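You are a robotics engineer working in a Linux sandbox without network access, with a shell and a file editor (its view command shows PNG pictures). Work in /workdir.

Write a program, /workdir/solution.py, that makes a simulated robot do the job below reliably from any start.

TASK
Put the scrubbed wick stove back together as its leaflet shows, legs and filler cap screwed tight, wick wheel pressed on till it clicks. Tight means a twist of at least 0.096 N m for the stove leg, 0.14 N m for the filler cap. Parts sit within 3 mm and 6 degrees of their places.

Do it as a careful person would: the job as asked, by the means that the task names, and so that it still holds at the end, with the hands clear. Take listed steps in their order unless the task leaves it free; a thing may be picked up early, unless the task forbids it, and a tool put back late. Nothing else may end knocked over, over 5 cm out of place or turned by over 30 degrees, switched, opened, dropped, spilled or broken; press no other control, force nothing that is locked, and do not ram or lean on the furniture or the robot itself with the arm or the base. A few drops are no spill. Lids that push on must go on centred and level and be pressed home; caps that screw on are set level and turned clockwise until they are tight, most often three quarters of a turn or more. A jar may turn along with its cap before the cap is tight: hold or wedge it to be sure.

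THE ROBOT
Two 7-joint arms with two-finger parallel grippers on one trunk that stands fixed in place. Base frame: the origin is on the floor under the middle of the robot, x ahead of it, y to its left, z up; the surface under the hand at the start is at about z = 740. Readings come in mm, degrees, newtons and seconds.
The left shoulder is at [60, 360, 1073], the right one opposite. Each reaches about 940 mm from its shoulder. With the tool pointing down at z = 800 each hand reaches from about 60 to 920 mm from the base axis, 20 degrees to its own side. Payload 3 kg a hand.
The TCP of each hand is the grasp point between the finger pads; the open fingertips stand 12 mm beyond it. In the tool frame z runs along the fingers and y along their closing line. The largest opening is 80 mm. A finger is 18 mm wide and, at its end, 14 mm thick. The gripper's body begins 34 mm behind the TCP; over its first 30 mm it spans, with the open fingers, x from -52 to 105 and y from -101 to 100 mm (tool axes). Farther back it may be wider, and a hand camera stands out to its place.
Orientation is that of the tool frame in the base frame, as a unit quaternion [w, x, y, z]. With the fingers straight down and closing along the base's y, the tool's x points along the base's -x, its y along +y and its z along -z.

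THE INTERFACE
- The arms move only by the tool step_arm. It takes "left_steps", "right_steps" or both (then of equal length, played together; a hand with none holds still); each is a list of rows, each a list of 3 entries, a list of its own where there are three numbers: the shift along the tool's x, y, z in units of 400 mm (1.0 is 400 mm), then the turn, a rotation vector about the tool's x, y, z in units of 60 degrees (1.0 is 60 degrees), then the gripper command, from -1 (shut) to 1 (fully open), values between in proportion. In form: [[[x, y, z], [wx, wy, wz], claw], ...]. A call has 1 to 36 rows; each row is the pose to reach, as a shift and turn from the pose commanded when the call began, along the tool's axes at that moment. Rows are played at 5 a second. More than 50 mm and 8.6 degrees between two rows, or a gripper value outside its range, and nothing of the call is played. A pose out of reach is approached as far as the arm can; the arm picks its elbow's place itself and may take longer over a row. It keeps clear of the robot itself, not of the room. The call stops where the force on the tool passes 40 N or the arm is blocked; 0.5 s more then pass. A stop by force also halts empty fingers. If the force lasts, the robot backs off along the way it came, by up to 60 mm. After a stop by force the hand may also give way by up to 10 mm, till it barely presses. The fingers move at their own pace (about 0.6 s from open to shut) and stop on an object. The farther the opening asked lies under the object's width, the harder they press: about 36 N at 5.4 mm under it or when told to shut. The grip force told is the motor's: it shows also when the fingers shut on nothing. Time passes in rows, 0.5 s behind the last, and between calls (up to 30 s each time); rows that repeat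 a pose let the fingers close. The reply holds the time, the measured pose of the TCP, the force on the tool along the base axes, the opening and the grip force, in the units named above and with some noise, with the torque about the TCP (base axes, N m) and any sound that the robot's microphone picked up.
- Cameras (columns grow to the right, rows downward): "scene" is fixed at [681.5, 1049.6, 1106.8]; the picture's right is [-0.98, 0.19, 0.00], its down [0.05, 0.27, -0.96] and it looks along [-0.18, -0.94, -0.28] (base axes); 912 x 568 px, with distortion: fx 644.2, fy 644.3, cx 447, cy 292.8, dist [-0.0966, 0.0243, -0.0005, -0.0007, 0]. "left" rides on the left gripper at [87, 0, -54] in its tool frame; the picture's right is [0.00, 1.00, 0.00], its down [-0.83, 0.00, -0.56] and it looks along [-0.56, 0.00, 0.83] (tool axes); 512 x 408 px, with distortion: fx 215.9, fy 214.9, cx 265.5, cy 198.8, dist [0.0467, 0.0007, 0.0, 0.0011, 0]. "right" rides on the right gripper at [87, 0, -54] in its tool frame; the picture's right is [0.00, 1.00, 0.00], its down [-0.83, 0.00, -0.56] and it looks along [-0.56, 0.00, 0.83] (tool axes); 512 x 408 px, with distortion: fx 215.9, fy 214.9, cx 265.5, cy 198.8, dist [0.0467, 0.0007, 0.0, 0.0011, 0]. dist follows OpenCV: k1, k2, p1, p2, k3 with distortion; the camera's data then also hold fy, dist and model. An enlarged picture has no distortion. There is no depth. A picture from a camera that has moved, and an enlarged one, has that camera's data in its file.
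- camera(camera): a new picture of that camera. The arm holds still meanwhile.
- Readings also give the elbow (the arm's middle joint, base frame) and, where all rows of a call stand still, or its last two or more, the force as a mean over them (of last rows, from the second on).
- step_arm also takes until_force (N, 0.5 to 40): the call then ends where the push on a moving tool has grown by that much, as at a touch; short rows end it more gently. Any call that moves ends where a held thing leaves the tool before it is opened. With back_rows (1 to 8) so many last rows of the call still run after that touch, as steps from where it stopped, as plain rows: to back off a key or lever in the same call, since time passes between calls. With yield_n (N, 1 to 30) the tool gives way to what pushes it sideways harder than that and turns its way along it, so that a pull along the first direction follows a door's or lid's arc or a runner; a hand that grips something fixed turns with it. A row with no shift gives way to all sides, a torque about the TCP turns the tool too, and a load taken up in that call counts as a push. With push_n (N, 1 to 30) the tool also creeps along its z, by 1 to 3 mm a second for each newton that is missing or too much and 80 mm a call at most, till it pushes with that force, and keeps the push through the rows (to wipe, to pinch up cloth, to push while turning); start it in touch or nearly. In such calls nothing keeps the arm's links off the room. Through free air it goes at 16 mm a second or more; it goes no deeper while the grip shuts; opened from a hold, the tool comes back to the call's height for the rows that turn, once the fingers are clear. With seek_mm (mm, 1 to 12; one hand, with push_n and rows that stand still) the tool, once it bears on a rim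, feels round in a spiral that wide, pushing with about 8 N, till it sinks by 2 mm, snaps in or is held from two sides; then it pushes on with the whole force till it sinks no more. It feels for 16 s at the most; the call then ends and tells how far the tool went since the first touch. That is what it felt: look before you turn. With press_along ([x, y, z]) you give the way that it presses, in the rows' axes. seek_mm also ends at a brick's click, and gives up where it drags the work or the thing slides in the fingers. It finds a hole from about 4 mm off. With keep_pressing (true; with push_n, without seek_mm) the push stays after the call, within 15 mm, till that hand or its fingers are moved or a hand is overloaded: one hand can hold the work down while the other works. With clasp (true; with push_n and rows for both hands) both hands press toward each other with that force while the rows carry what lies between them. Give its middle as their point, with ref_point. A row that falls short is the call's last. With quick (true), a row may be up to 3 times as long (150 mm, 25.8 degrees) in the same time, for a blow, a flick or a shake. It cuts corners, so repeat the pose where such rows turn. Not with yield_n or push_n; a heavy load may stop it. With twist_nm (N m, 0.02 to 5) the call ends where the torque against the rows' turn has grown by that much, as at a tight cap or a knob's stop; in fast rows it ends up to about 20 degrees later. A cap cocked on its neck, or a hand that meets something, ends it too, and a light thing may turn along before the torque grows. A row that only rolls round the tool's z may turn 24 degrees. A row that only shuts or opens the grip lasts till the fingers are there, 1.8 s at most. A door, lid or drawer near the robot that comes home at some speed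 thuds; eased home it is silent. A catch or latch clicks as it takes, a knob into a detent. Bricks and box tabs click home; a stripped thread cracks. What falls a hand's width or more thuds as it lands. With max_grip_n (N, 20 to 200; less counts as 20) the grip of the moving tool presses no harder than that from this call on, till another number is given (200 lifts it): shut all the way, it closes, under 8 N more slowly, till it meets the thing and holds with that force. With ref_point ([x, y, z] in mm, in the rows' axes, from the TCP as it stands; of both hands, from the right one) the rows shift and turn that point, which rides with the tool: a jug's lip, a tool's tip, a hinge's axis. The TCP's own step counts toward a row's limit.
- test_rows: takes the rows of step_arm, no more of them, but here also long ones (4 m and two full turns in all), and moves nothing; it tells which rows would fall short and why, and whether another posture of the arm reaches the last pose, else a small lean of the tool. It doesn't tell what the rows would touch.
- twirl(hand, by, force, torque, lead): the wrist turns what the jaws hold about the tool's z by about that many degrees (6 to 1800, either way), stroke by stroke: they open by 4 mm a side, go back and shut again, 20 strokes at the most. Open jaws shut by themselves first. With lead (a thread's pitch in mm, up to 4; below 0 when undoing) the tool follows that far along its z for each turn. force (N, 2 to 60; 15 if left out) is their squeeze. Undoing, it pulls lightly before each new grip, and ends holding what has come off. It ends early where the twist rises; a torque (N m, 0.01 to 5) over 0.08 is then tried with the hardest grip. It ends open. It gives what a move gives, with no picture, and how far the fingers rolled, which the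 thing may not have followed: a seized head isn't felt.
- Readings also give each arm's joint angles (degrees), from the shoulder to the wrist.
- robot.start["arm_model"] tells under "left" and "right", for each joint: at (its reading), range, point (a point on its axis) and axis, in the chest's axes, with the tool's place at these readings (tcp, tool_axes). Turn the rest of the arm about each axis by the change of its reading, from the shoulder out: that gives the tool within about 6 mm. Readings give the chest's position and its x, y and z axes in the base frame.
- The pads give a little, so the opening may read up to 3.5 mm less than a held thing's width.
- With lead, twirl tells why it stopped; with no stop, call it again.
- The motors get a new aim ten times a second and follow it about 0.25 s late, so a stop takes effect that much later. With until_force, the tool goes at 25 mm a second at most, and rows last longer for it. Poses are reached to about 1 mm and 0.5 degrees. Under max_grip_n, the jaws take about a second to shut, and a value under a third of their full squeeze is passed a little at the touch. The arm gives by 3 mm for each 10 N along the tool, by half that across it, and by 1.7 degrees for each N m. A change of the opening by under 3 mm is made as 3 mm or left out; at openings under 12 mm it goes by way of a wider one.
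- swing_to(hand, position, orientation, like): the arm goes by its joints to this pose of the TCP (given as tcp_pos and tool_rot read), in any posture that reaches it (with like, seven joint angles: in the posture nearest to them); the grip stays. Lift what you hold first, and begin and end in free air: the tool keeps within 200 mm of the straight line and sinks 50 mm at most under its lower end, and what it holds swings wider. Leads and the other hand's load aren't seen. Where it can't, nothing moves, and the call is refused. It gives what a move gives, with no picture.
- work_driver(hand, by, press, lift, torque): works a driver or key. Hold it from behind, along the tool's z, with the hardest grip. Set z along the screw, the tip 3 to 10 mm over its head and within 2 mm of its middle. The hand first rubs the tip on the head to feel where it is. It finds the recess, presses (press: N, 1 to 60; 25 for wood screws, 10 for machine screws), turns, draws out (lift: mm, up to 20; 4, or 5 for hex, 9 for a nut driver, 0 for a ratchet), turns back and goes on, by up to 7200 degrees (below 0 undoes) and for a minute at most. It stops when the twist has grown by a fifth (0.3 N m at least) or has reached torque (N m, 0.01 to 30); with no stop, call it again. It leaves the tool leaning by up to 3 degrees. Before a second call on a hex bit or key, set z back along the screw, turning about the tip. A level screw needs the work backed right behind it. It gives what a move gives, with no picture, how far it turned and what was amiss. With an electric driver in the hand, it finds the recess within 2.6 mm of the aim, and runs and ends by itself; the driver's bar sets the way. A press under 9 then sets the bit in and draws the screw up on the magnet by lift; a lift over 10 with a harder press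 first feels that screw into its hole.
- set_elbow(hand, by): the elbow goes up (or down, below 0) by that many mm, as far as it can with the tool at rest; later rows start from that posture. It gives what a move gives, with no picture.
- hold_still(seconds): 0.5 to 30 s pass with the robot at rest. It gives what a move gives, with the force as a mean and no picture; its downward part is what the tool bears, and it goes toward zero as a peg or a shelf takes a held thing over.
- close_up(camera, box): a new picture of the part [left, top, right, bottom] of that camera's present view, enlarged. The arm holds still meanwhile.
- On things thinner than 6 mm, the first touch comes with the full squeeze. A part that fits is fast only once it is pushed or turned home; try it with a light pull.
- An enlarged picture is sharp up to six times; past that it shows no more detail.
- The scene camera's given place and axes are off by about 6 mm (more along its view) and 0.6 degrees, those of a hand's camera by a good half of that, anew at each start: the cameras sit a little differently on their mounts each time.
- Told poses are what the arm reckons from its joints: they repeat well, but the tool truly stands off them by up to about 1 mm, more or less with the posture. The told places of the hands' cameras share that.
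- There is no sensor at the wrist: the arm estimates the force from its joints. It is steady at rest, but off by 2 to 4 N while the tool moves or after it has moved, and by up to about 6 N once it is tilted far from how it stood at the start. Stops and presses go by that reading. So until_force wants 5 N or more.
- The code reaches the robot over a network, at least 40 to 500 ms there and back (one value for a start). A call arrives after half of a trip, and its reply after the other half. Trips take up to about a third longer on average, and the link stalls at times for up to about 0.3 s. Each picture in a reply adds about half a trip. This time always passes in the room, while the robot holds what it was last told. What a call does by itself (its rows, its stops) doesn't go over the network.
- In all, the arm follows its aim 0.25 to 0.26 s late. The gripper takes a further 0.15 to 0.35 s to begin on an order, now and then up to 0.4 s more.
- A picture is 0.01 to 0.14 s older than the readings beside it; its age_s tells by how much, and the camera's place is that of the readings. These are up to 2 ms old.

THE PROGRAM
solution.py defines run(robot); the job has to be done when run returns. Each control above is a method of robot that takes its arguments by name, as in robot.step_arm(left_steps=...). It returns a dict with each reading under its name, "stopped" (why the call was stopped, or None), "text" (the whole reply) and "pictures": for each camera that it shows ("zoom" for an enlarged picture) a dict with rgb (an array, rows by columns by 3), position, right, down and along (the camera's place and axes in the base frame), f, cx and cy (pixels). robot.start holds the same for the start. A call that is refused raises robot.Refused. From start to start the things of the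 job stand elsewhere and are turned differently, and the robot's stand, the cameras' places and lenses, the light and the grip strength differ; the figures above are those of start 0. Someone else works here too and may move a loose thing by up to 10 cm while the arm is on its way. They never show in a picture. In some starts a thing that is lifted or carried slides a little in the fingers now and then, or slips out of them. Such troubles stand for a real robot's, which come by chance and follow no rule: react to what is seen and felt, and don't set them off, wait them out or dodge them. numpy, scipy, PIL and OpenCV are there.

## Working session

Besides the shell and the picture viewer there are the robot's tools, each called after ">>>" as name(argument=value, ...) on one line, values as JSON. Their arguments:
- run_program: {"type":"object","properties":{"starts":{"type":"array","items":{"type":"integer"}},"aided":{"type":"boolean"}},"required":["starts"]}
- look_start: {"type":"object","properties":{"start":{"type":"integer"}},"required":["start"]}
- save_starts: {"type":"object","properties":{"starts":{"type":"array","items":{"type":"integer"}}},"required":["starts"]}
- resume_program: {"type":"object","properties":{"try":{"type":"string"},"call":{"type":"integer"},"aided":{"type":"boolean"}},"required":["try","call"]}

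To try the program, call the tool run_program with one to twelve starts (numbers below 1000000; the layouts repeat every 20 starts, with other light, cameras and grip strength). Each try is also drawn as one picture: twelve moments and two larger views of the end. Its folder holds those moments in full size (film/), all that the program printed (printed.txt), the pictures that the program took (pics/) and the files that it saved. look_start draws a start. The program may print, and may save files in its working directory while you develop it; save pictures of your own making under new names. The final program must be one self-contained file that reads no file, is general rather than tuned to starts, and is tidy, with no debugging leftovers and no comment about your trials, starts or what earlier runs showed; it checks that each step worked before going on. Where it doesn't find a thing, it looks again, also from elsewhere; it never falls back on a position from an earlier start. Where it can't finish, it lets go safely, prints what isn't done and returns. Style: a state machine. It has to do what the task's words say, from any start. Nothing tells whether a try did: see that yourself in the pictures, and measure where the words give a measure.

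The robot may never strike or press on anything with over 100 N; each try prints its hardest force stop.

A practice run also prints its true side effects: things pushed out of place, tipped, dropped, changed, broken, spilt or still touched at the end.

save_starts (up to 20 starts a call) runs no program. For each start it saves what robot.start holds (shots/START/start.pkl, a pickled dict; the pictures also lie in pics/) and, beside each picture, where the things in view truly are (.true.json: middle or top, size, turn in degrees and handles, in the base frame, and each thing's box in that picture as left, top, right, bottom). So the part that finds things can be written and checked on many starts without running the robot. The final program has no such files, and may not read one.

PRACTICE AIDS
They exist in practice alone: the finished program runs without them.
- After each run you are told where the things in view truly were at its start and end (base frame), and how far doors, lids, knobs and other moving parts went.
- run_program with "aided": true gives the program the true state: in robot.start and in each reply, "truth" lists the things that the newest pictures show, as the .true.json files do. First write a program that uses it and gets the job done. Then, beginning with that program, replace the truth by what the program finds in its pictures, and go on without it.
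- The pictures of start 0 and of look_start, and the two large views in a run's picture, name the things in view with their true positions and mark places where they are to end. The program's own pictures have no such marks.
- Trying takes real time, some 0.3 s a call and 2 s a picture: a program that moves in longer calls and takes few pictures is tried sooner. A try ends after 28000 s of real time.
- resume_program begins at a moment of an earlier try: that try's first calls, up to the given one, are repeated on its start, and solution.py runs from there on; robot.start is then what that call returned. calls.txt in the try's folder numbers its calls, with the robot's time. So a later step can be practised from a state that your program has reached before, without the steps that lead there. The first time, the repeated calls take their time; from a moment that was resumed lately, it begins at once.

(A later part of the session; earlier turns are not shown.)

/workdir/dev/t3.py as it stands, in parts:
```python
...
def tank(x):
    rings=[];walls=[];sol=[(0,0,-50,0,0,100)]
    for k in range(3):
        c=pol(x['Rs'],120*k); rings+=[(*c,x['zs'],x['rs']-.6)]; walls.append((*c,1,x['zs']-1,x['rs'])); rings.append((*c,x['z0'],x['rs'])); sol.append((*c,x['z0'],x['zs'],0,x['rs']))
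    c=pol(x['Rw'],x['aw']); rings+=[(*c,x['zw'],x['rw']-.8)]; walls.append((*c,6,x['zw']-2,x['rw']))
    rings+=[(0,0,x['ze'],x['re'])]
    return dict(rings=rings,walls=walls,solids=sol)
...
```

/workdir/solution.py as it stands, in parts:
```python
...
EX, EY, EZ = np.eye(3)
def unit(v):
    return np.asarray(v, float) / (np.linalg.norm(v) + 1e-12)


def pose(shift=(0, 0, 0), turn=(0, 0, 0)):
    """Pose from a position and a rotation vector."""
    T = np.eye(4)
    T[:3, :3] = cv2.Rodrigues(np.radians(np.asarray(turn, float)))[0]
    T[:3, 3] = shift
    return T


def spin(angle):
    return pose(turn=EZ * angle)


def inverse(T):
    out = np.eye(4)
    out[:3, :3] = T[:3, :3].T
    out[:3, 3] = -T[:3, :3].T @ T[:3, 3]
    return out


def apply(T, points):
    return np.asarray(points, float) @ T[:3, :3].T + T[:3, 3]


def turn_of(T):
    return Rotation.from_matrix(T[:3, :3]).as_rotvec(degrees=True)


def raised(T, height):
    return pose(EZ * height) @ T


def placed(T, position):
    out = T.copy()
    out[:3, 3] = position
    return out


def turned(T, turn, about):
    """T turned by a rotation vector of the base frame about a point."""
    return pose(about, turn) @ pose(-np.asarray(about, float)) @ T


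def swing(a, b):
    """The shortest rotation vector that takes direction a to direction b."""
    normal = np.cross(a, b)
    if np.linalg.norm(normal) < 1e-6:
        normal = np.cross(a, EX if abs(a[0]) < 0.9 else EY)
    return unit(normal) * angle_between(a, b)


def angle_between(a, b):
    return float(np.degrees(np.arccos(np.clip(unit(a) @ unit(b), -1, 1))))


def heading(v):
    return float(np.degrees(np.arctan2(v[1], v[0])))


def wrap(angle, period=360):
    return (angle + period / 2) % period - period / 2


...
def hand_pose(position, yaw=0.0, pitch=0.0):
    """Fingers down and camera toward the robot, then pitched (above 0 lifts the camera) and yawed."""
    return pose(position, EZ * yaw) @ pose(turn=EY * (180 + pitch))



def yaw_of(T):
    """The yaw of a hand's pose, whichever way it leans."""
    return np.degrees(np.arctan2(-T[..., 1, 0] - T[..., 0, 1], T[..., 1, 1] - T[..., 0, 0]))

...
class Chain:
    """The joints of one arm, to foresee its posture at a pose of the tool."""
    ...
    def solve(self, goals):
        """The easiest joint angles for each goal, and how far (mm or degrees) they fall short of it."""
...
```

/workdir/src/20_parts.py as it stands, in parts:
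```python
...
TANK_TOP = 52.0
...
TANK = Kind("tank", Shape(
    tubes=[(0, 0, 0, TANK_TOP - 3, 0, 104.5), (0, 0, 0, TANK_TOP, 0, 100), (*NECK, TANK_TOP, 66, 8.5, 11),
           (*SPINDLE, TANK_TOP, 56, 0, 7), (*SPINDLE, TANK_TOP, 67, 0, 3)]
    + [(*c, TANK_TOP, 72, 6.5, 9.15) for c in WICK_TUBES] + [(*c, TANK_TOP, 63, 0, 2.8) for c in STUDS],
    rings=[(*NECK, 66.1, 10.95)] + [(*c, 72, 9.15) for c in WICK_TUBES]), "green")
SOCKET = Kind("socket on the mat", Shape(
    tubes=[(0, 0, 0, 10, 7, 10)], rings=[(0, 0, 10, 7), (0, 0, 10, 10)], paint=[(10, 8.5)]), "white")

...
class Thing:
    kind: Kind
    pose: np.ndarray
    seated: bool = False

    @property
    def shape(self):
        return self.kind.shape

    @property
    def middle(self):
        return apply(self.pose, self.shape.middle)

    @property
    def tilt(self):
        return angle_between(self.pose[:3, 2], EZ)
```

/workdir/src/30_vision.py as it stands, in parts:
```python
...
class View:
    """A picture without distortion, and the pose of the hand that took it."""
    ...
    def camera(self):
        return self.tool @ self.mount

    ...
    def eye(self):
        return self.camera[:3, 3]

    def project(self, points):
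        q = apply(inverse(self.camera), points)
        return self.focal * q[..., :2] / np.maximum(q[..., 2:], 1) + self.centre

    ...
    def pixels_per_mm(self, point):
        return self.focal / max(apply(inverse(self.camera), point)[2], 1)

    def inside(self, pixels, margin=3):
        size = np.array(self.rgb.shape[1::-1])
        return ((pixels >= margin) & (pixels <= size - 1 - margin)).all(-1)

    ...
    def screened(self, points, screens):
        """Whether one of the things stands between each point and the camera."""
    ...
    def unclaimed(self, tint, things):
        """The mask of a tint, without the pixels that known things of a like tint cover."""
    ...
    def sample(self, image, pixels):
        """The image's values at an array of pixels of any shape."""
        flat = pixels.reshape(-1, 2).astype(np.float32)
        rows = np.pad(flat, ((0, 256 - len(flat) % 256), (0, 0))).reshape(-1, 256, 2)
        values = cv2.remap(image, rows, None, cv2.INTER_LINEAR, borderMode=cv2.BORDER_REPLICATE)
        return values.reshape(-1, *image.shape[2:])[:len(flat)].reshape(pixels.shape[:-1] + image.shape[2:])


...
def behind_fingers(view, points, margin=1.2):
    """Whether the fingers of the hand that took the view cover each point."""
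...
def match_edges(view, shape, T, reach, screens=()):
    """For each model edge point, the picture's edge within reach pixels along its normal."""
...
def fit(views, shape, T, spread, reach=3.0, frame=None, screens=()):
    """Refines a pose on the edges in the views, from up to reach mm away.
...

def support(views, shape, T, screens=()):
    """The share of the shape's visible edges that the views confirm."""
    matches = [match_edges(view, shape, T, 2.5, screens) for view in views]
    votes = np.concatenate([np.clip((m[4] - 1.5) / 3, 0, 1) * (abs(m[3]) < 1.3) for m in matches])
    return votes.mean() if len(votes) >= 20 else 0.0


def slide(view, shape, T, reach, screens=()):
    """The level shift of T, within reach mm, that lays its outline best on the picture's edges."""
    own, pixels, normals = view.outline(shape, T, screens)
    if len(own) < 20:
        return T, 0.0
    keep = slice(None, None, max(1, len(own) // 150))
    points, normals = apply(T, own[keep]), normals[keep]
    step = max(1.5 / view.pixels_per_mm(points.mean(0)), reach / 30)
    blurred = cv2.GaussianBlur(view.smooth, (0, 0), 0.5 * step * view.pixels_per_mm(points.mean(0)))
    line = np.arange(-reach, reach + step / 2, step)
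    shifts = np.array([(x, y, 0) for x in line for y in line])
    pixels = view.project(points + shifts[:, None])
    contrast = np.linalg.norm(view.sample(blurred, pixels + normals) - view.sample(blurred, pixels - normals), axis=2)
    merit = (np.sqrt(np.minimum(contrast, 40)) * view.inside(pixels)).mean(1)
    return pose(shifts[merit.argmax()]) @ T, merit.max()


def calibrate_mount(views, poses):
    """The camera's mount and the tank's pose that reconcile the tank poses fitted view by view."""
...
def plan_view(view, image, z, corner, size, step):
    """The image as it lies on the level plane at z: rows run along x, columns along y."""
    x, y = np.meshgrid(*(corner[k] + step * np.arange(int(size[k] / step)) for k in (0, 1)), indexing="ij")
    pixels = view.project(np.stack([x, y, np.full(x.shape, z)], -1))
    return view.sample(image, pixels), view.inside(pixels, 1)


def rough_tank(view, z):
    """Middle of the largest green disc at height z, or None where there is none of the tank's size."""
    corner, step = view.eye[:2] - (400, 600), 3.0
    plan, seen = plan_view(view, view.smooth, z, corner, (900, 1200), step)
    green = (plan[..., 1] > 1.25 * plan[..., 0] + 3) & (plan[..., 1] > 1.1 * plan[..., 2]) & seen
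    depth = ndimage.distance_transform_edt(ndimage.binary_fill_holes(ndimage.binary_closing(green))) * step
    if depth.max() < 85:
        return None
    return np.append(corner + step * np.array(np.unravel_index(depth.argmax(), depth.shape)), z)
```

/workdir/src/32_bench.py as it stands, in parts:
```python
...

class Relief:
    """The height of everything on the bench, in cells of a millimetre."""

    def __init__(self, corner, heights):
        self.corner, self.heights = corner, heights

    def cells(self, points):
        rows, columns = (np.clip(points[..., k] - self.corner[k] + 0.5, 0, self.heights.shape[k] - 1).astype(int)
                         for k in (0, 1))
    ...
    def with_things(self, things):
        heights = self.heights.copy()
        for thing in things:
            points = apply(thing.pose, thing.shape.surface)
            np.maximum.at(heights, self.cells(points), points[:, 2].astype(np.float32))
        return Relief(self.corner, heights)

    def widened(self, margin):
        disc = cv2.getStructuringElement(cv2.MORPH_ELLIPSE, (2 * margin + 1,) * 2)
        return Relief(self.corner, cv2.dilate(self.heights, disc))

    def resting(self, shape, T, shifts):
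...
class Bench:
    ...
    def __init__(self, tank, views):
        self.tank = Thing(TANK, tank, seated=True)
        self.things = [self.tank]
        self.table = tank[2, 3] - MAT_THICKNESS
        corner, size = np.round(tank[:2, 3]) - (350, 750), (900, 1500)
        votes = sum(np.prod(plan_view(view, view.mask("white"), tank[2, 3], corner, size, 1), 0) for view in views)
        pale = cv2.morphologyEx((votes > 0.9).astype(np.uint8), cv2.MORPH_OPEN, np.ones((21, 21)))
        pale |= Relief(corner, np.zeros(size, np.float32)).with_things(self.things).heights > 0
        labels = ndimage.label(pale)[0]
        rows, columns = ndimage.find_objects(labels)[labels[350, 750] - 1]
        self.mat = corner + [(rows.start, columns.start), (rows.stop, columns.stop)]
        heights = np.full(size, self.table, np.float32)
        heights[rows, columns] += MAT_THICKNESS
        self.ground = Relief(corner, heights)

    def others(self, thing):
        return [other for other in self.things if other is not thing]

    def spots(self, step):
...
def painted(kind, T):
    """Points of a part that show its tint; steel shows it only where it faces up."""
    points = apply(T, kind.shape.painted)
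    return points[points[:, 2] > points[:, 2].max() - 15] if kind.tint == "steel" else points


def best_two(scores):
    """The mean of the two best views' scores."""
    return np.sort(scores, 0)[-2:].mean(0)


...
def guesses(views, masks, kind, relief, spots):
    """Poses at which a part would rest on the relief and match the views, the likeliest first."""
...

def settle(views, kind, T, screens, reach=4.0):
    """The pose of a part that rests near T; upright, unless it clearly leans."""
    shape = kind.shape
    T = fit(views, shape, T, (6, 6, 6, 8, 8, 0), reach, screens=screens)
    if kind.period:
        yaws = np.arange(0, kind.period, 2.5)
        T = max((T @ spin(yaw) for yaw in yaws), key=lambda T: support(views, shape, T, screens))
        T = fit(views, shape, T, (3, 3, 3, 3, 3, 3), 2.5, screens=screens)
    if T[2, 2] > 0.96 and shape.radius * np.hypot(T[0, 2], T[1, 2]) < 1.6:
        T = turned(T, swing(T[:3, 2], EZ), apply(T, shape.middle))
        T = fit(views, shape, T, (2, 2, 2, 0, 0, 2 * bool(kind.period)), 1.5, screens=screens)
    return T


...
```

View /tmp/m.png

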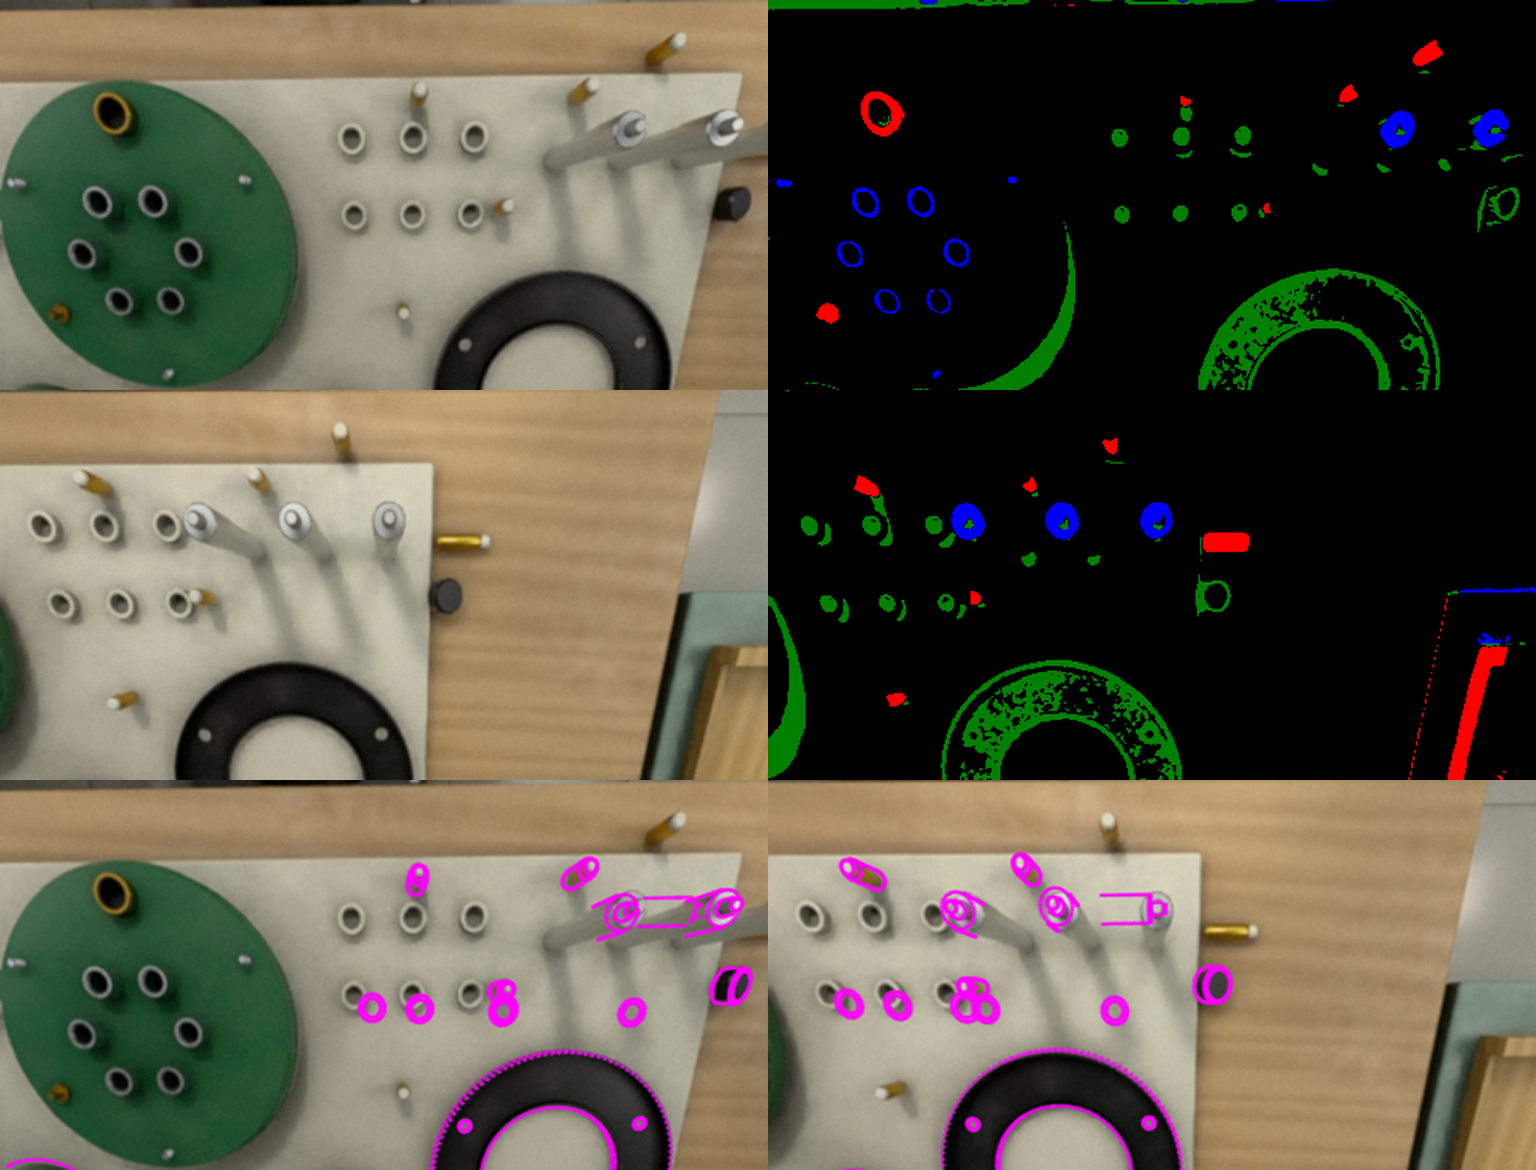

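```bash
cd /workdir && python3 - <<'E'
p='/workdir/src/20_parts.py'
s=open(p).read()
s=s.replace('''paint=[(10, 8.5)]), "white")''','''paint=[(6, 3)]), "grey")''')
open(p,'w').write(s)
p='/workdir/src/30_vision.py'
s=open(p).read()
a=s.index("def rough_tank")
s=s[:a]+'''def rough_tank(view, z):
    """Middle of the largest green disc at height z, or None where there is none of the tank's size."""
    corner, step = view.eye[:2] - (400, 600), 3.0
    plan, seen = plan_view(view, view.smooth, z, corner, (900, 1200), step)
    green = (plan[..., 1] > 1.25 * plan[..., 0] + 3) & (plan[..., 1] > 1.1 * plan[..., 2]) & seen
    green = ndimage.binary_fill_holes(ndimage.binary_closing(green, iterations=3))
    depth = ndimage.distance_transform_edt(green) * step
    if depth.max() < 0.9 * TANK.shape.radius:
        return None
    return np.append(corner + step * np.array(np.unravel_index(depth.argmax(), depth.shape)), z)
'''
open(p,'w').write(s)
p='/workdir/src/32_bench.py'
s=open(p).read()
s=s.replace('''        disc = cv2.getStructuringElement(cv2.MORPH_ELLIPSE, (2 * margin + 1,) * 2)
        return Relief(self.corner, cv2.dilate(self.heights, disc))
''','''        brush = cv2.getStructuringElement(cv2.MORPH_ELLIPSE if margin < 12 else cv2.MORPH_RECT, (2 * margin + 1,) * 2)
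        return Relief(self.corner, cv2.dilate(self.heights, brush))
''').replace('''        self.ground = Relief(corner, heights)
''','''        self.ground = Relief(corner, heights)
        behind = np.arange(size[0])[:, None] - rows.stop - LEAFLET_GAP
        beside = columns.start - WALL_GAP - np.arange(size[1])
        self.room = Relief(corner, heights + np.float32(np.clip(1.7 * behind, 0, 280) + 900 * (beside > 0)))
''').replace('''class Relief:''','''TABLE_HEIGHT = 740.0
LEAFLET_GAP = 55        # the leaflet leans back from this far behind the mat
WALL_GAP = 195          # a wall runs this far right of the mat


class Relief:''')
a=s.index("def settle")
s=s[:a]+'''def refine(views, kind, T, screens, lean, reach):
    """Fits a part that is near T, letting it lean by about so many degrees."""
    shape = kind.shape
    T = fit(views, shape, T, (6, 6, 4 if lean else 1.5, lean, lean, 0), reach, screens=screens)
    if kind.period:
        yaws = np.arange(-kind.period / 2, kind.period / 2, 2.5)
        T = max((T @ spin(yaw) for yaw in yaws), key=lambda T: support(views, shape, T, screens, 1.0))
        T = fit(views, shape, T, (3, 3, 1.5, lean, lean, 3), 2.5, screens=screens)
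    return T


def likeness(views, masks, kind, T, screens):
    """How well the two best views confirm both the edges and the colour of a part, from 0 to 1."""
    scores = []
    for view, mask in zip(views, masks):
        points = painted(kind, T)
        pixels = view.project(points)
        seen = view.inside(pixels) & ~view.screened(points, screens) & ~behind_fingers(view, points)
        colour = view.sample(mask, pixels[seen]).sum() / max(seen.sum(), len(seen) / 3)
        scores.append(support([view], kind.shape, T, screens) * np.sqrt(colour))
    return float(best_two(scores))


def settle(views, masks, kind, T, screens, reach=3.5):
    """The part that the views show near T; it is taken as upright unless it clearly leans."""
    shown = [k for k, view in enumerate(views) if view.inside(view.project(painted(kind, T))).any()]
    if not shown:
        return Thing(kind, T)
    views, masks = [views[k] for k in shown], [masks[k] for k in shown]
    options = [(refine(views, kind, T, screens, 10, reach), 0.9)]
    if T[2, 2] > 0.97:
        upright = turned(T, swing(T[:3, 2], EZ), apply(T, kind.shape.points.mean(0)))
        options.append((refine(views, kind, upright, screens, 0, reach), 1.0))
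    things = [Thing(kind, T, trust * likeness(views, masks, kind, T, screens)) for T, trust in options]
    return max(things, key=lambda thing: thing.likeness)


def search(views, kind, bench, known, spots, count):
    """The things of a kind that the views show at the spots, beside the known ones; the best first."""
    shape, rated, tried = kind.shape, [], []
    masks = [view.unclaimed(kind.tint, known) for view in views]
    for T in guesses(views, masks, kind, bench.ground.with_things(known), spots):
        middle = apply(T, shape.middle)
        axes = [axis for at, axis in tried if np.linalg.norm(at - middle) < max(shape.radius, 15)]
        if len(axes) < 4 and all(angle_between(axis, T[:3, 2]) > 15 for axis in axes):
            tried.append((middle, T[:3, 2]))
            rated.append(settle(views, masks, kind, T, known))
            if len(tried) >= 4 * count + 4:
                break
    found = []
    for thing in sorted(rated, key=lambda thing: -thing.likeness):
        if all(np.linalg.norm(thing.middle - other.middle) > 2 * shape.radius for other in found):
            found.append(thing)
    return found
'''
open(p,'w').write(s)
p='/workdir/src/20_parts.py'
s=open(p).read()
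s=s.replace("    seated: bool = False\n","    likeness: float = 0.0       # how well the pictures confirmed it\n    seated: bool = False\n")
open(p,'w').write(s)
p='/workdir/src/30_vision.py'
s=open(p).read()
a=s.index("def support"); b=s.index("def slide")
s=s[:a]+'''def support(views, shape, T, screens=(), slack=0.5):
    """The share of the shape's visible edges that the views confirm to within slack mm."""
    votes = []
    for view in views:
        pixels = max(1.3, slack * view.pixels_per_mm(apply(T, shape.middle)))
        *_, offset, strength = match_edges(view, shape, T, 2 * pixels, screens)
        votes += list(np.clip((strength - 1.5) / 3, 0, 1) * (abs(offset) < pixels))
    return np.mean(votes) if len(votes) >= 20 else 0.0


'''+s[b:]
open(p,'w').write(s)
E
cat > src/40_arm.py <<'E'


# ------------------------------------------------------------------------------------------ arm


class Trouble(Exception):
    """A step did not go as it should."""


class Arm:
    """One arm with its gripper and its camera."""

    def __init__(self, robot, side):
        self.robot, self.side = robot, side
        self.sign = 1 if side == "left" else -1
        self.chain = Chain(robot.start, side)
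        self.lens = robot.start["pictures"][side]
        along = unit([-0.5616, 0, 0.8274])
        self.told_mount = pose((87, 0, -54))
        self.told_mount[:3, :3] = np.column_stack([EY, np.cross(along, EY), along])
        self.mount, self.white = self.told_mount, np.ones(3, np.float32)
        self.claw = 1.0
        self.read(robot.start)

    def read(self, reply):
        w, x, y, z = reply[self.side + "_tool_rot"]
        self.tool = pose(reply[self.side + "_tcp_pos"], Rotation.from_quat([x, y, z, w]).as_rotvec(degrees=True))
        self.opening = reply[self.side + "_gripper_width"]
        self.joints = np.array(reply[self.side + "_joint angles"])
        self.reply = reply
        return reply

    def rows(self, poses):
        steps = [inverse(self.tool) @ T for T in poses]
        return {self.side + "_steps": [[(s[:3, 3] / 400).tolist(), (turn_of(s) / 60).tolist(), self.claw]
                                       for s in steps]}

    def play(self, poses, **options):
        """Runs through poses, one row each; returns whether a touch that was asked for ended it."""
        for first in range(0, len(poses), 36):
            stopped = self.read(self.robot.step_arm(**self.rows(poses[first:first + 36]), **options))["stopped"]
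            if stopped and "as much as was asked" in stopped:
                return True
            if stopped:
                raise Trouble(stopped)
        return False

    def unwound(self, T, last_joint):
        """The yaw of a pose, counted on past a half turn as the last joint is."""
        near = heading(T[:3, 3] - self.chain.points[0]) + last_joint * np.sign(self.chain.axes[6, 2])
        return near + wrap(yaw_of(T) - near)

    def route(self, goals, pace=40.0):
        """Rows through the goals; the hand yaws the way round that its last joint allows."""
        keys = [np.hstack([self.tool[:3, 3], swing(-EZ, self.tool[:3, 2]), self.unwound(self.tool, self.joints[6])])]
        for T, joints in zip(goals, self.chain.solve(goals)[0]):
            yaw = keys[-1][6] + wrap(yaw_of(T) - keys[-1][6])
            if abs(yaw - keys[-1][6]) > 10:
                yaw = self.unwound(T, joints[6])
            keys.append(np.hstack([T[:3, 3], swing(-EZ, T[:3, 2]), yaw]))
        rows = []
        for a, b in zip(keys, keys[1:]):
            count = int(max(np.linalg.norm((b - a)[:3]) / pace, np.linalg.norm((b - a)[3:]) / 7)) + 1
            rows += [pose(k[:3], k[3:6]) @ hand_pose((0, 0, 0), k[6]) for k in np.linspace(a, b, count + 1)[1:]]
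        return rows

    def can_follow(self, goals):
        rows = self.route(goals)
        stride = len(rows) // 35 + 1
        return "fall short" not in self.robot.test_rows(**self.rows(rows[::-stride][::-1]))["text"]

    def go(self, *goals, pace=40.0):
        self.play(self.route(goals, pace) + [goals[-1]])
        miss = inverse(goals[-1]) @ self.tool
        if np.linalg.norm(miss[:3, 3]) > 8 or np.linalg.norm(turn_of(miss)) > 4:
            raise Trouble(f"the {self.side} arm fell short")

    def feel(self, goal, force):
        """Goes slowly to the goal; returns whether something pushed back with that force first."""
        return self.play(self.route([goal], 4.0) + [goal], until_force=force)

    def swing_to(self, goal):
        """Goes to a pose by the joints, into the arm's easiest posture there."""
        x, y, z, w = Rotation.from_matrix(goal[:3, :3]).as_quat()
        self.read(self.robot.swing_to(hand=self.side, position=goal[:3, 3].tolist(), orientation=[w, x, y, z],
                                      like=self.chain.solve([goal])[0][0].tolist()))

    def aim_jaws(self, opening):
        """Sets the opening that the next rows ask for."""
        self.claw = float(np.clip(opening / 40 - 1, -1, 1))

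    def set_jaws(self, opening):
        self.aim_jaws(opening)
        self.play([self.tool] * 4)

    def aimed(self, point, distance, yaw, pitch):
        """The tool pose that puts the point in the middle of the picture."""
        T = hand_pose((0, 0, 0), yaw, pitch)
        return placed(T, point - apply(T @ self.mount, EZ * distance))

    def shoot(self, box):
        height, width = self.lens["rgb"].shape[:2]
        box = np.clip(np.round(box), 0, (width, height, width, height)).astype(int).tolist()
        picture = self.robot.close_up(camera=self.side, box=box)["pictures"]["zoom"]
        axes = np.column_stack([picture["right"], picture["down"], picture["along"]])
        tool = self.tool.copy()
        tool[:3, :3] = Rotation.from_matrix(axes @ self.told_mount[:3, :3].T).as_matrix()
        return View(picture, tool, self.mount, self.opening, self.white)

    def overview(self):
        """The widest picture that the fingers stay out of."""
        f, cx, cy = self.lens["f"], self.lens["cx"], self.lens["cy"]
        return self.shoot((cx - 0.78 * f, cy - 0.92 * f, cx + 0.78 * f, cy + 0.32 * f))

    def look(self, points, margin):
        """An enlarged picture that holds the points and margin mm around them."""
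        q = apply(inverse(self.tool @ self.mount), np.atleast_2d(points))
        flat = q[:, :2] / np.maximum(q[:, 2:], 10)
        flat *= 1 + self.lens["dist"][0] * (flat ** 2).sum(1, keepdims=True)
        pixels = self.lens["f"] * flat + (self.lens["cx"], self.lens["cy"])
        border = margin * self.lens["f"] / np.maximum(q[:, 2:], 10)
        size = np.array(self.lens["rgb"].shape[1::-1])
        low, high = np.clip((pixels - border).min(0), 0, size), np.clip((pixels + border).max(0), 0, size)
        half = size * max(((high - low) / size).max(), 1 / 6) / 2
        middle = np.clip((low + high) / 2, half, size - half)
        return self.shoot(np.concatenate([middle - half, middle + half]))
E
cat > dev/collect.py <<'E'

import pickle
CALIBRATION_VIEWS = [(0, 30, 310), (-70, 5, 280), (0, -15, 290), (50, 15, 270)]
SURVEY_STATIONS = [(-70, 100), (-70, 290), (-70, 480), (60, 380), (60, 190), (60, 20)]
def calibrate(arm, centre):
    views, poses = [], []
    for yaw, pitch, distance in CALIBRATION_VIEWS:
        arm.go(arm.aimed(centre, distance, yaw * arm.sign, pitch))
        views.append(arm.look(centre + EZ * 10, 105))
        starts = poses[-1:] or [pose(centre - EZ * TANK_TOP, EZ * yaw) for yaw in range(0, 60, 8)]
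        T, _ = max((slide(views[-1], TANK.shape, T, 24) for T in starts), key=lambda result: result[1])
        poses.append(fit(views[-1:], TANK.shape, T, (5, 5, 6, 0.4, 0.4, 4), 3))
        centre = apply(poses[-1], EZ * TANK_TOP)
    turn = max(range(0, 360, 60), key=lambda turn: sum(
        support([view], TANK.shape, T @ spin(turn), slack=1.5) for view, T in zip(views, poses)))
    poses = [fit([view], TANK.shape, T @ spin(turn), (5, 5, 8, 0.5, 0.5, 2), 2) for view, T in zip(views, poses)]
    arm.mount, tank = calibrate_mount(views, poses)
    print(arm.side,tank[:3,3].round(2),round(heading(tank[:3,0]),2),[round(float(support([v],TANK.shape,tank)),2) for v in views])
    return tank, views
def run(robot):
    arms=[Arm(robot,'left'),Arm(robot,'right')]; out={}
    for a in arms:
        a.go(raised(a.tool,1200-a.tool[2,3]),hand_pose((450,a.sign*400,1280)))
    a=arms[0]; a.go(hand_pose((540,30,1200),0,12))
    v=a.overview(); c=rough_tank(v,802); out['first']=[v]
    for a in arms:
        T,out['cal'+a.side]=calibrate(a,c); out['tank'+a.side]=T; c=apply(T,EZ*52)
        out['survey'+a.side]=[]
        for x,y in SURVEY_STATIONS:
            H=hand_pose((0,0,0),0,8); a.go(placed(H,T[:3,3]+(x,a.sign*y,400)-apply(H@a.mount,(0,0,0))))
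            out['survey'+a.side].append(a.overview())
        a.go(hand_pose((450,c[1]+a.sign*420,1280)))
    pickle.dump({k:[dict(rgb=v.rgb,f=v.focal,cx=v.centre[0],cy=v.centre[1],tool=v.tool,mount=v.mount,opening=v.opening) for v in x] if isinstance(x,list) else x for k,x in out.items()},open('data.pkl','wb'))
E
cat src/[1-4]*.py dev/collect.py > solution.py
```

```text
(no output)
```

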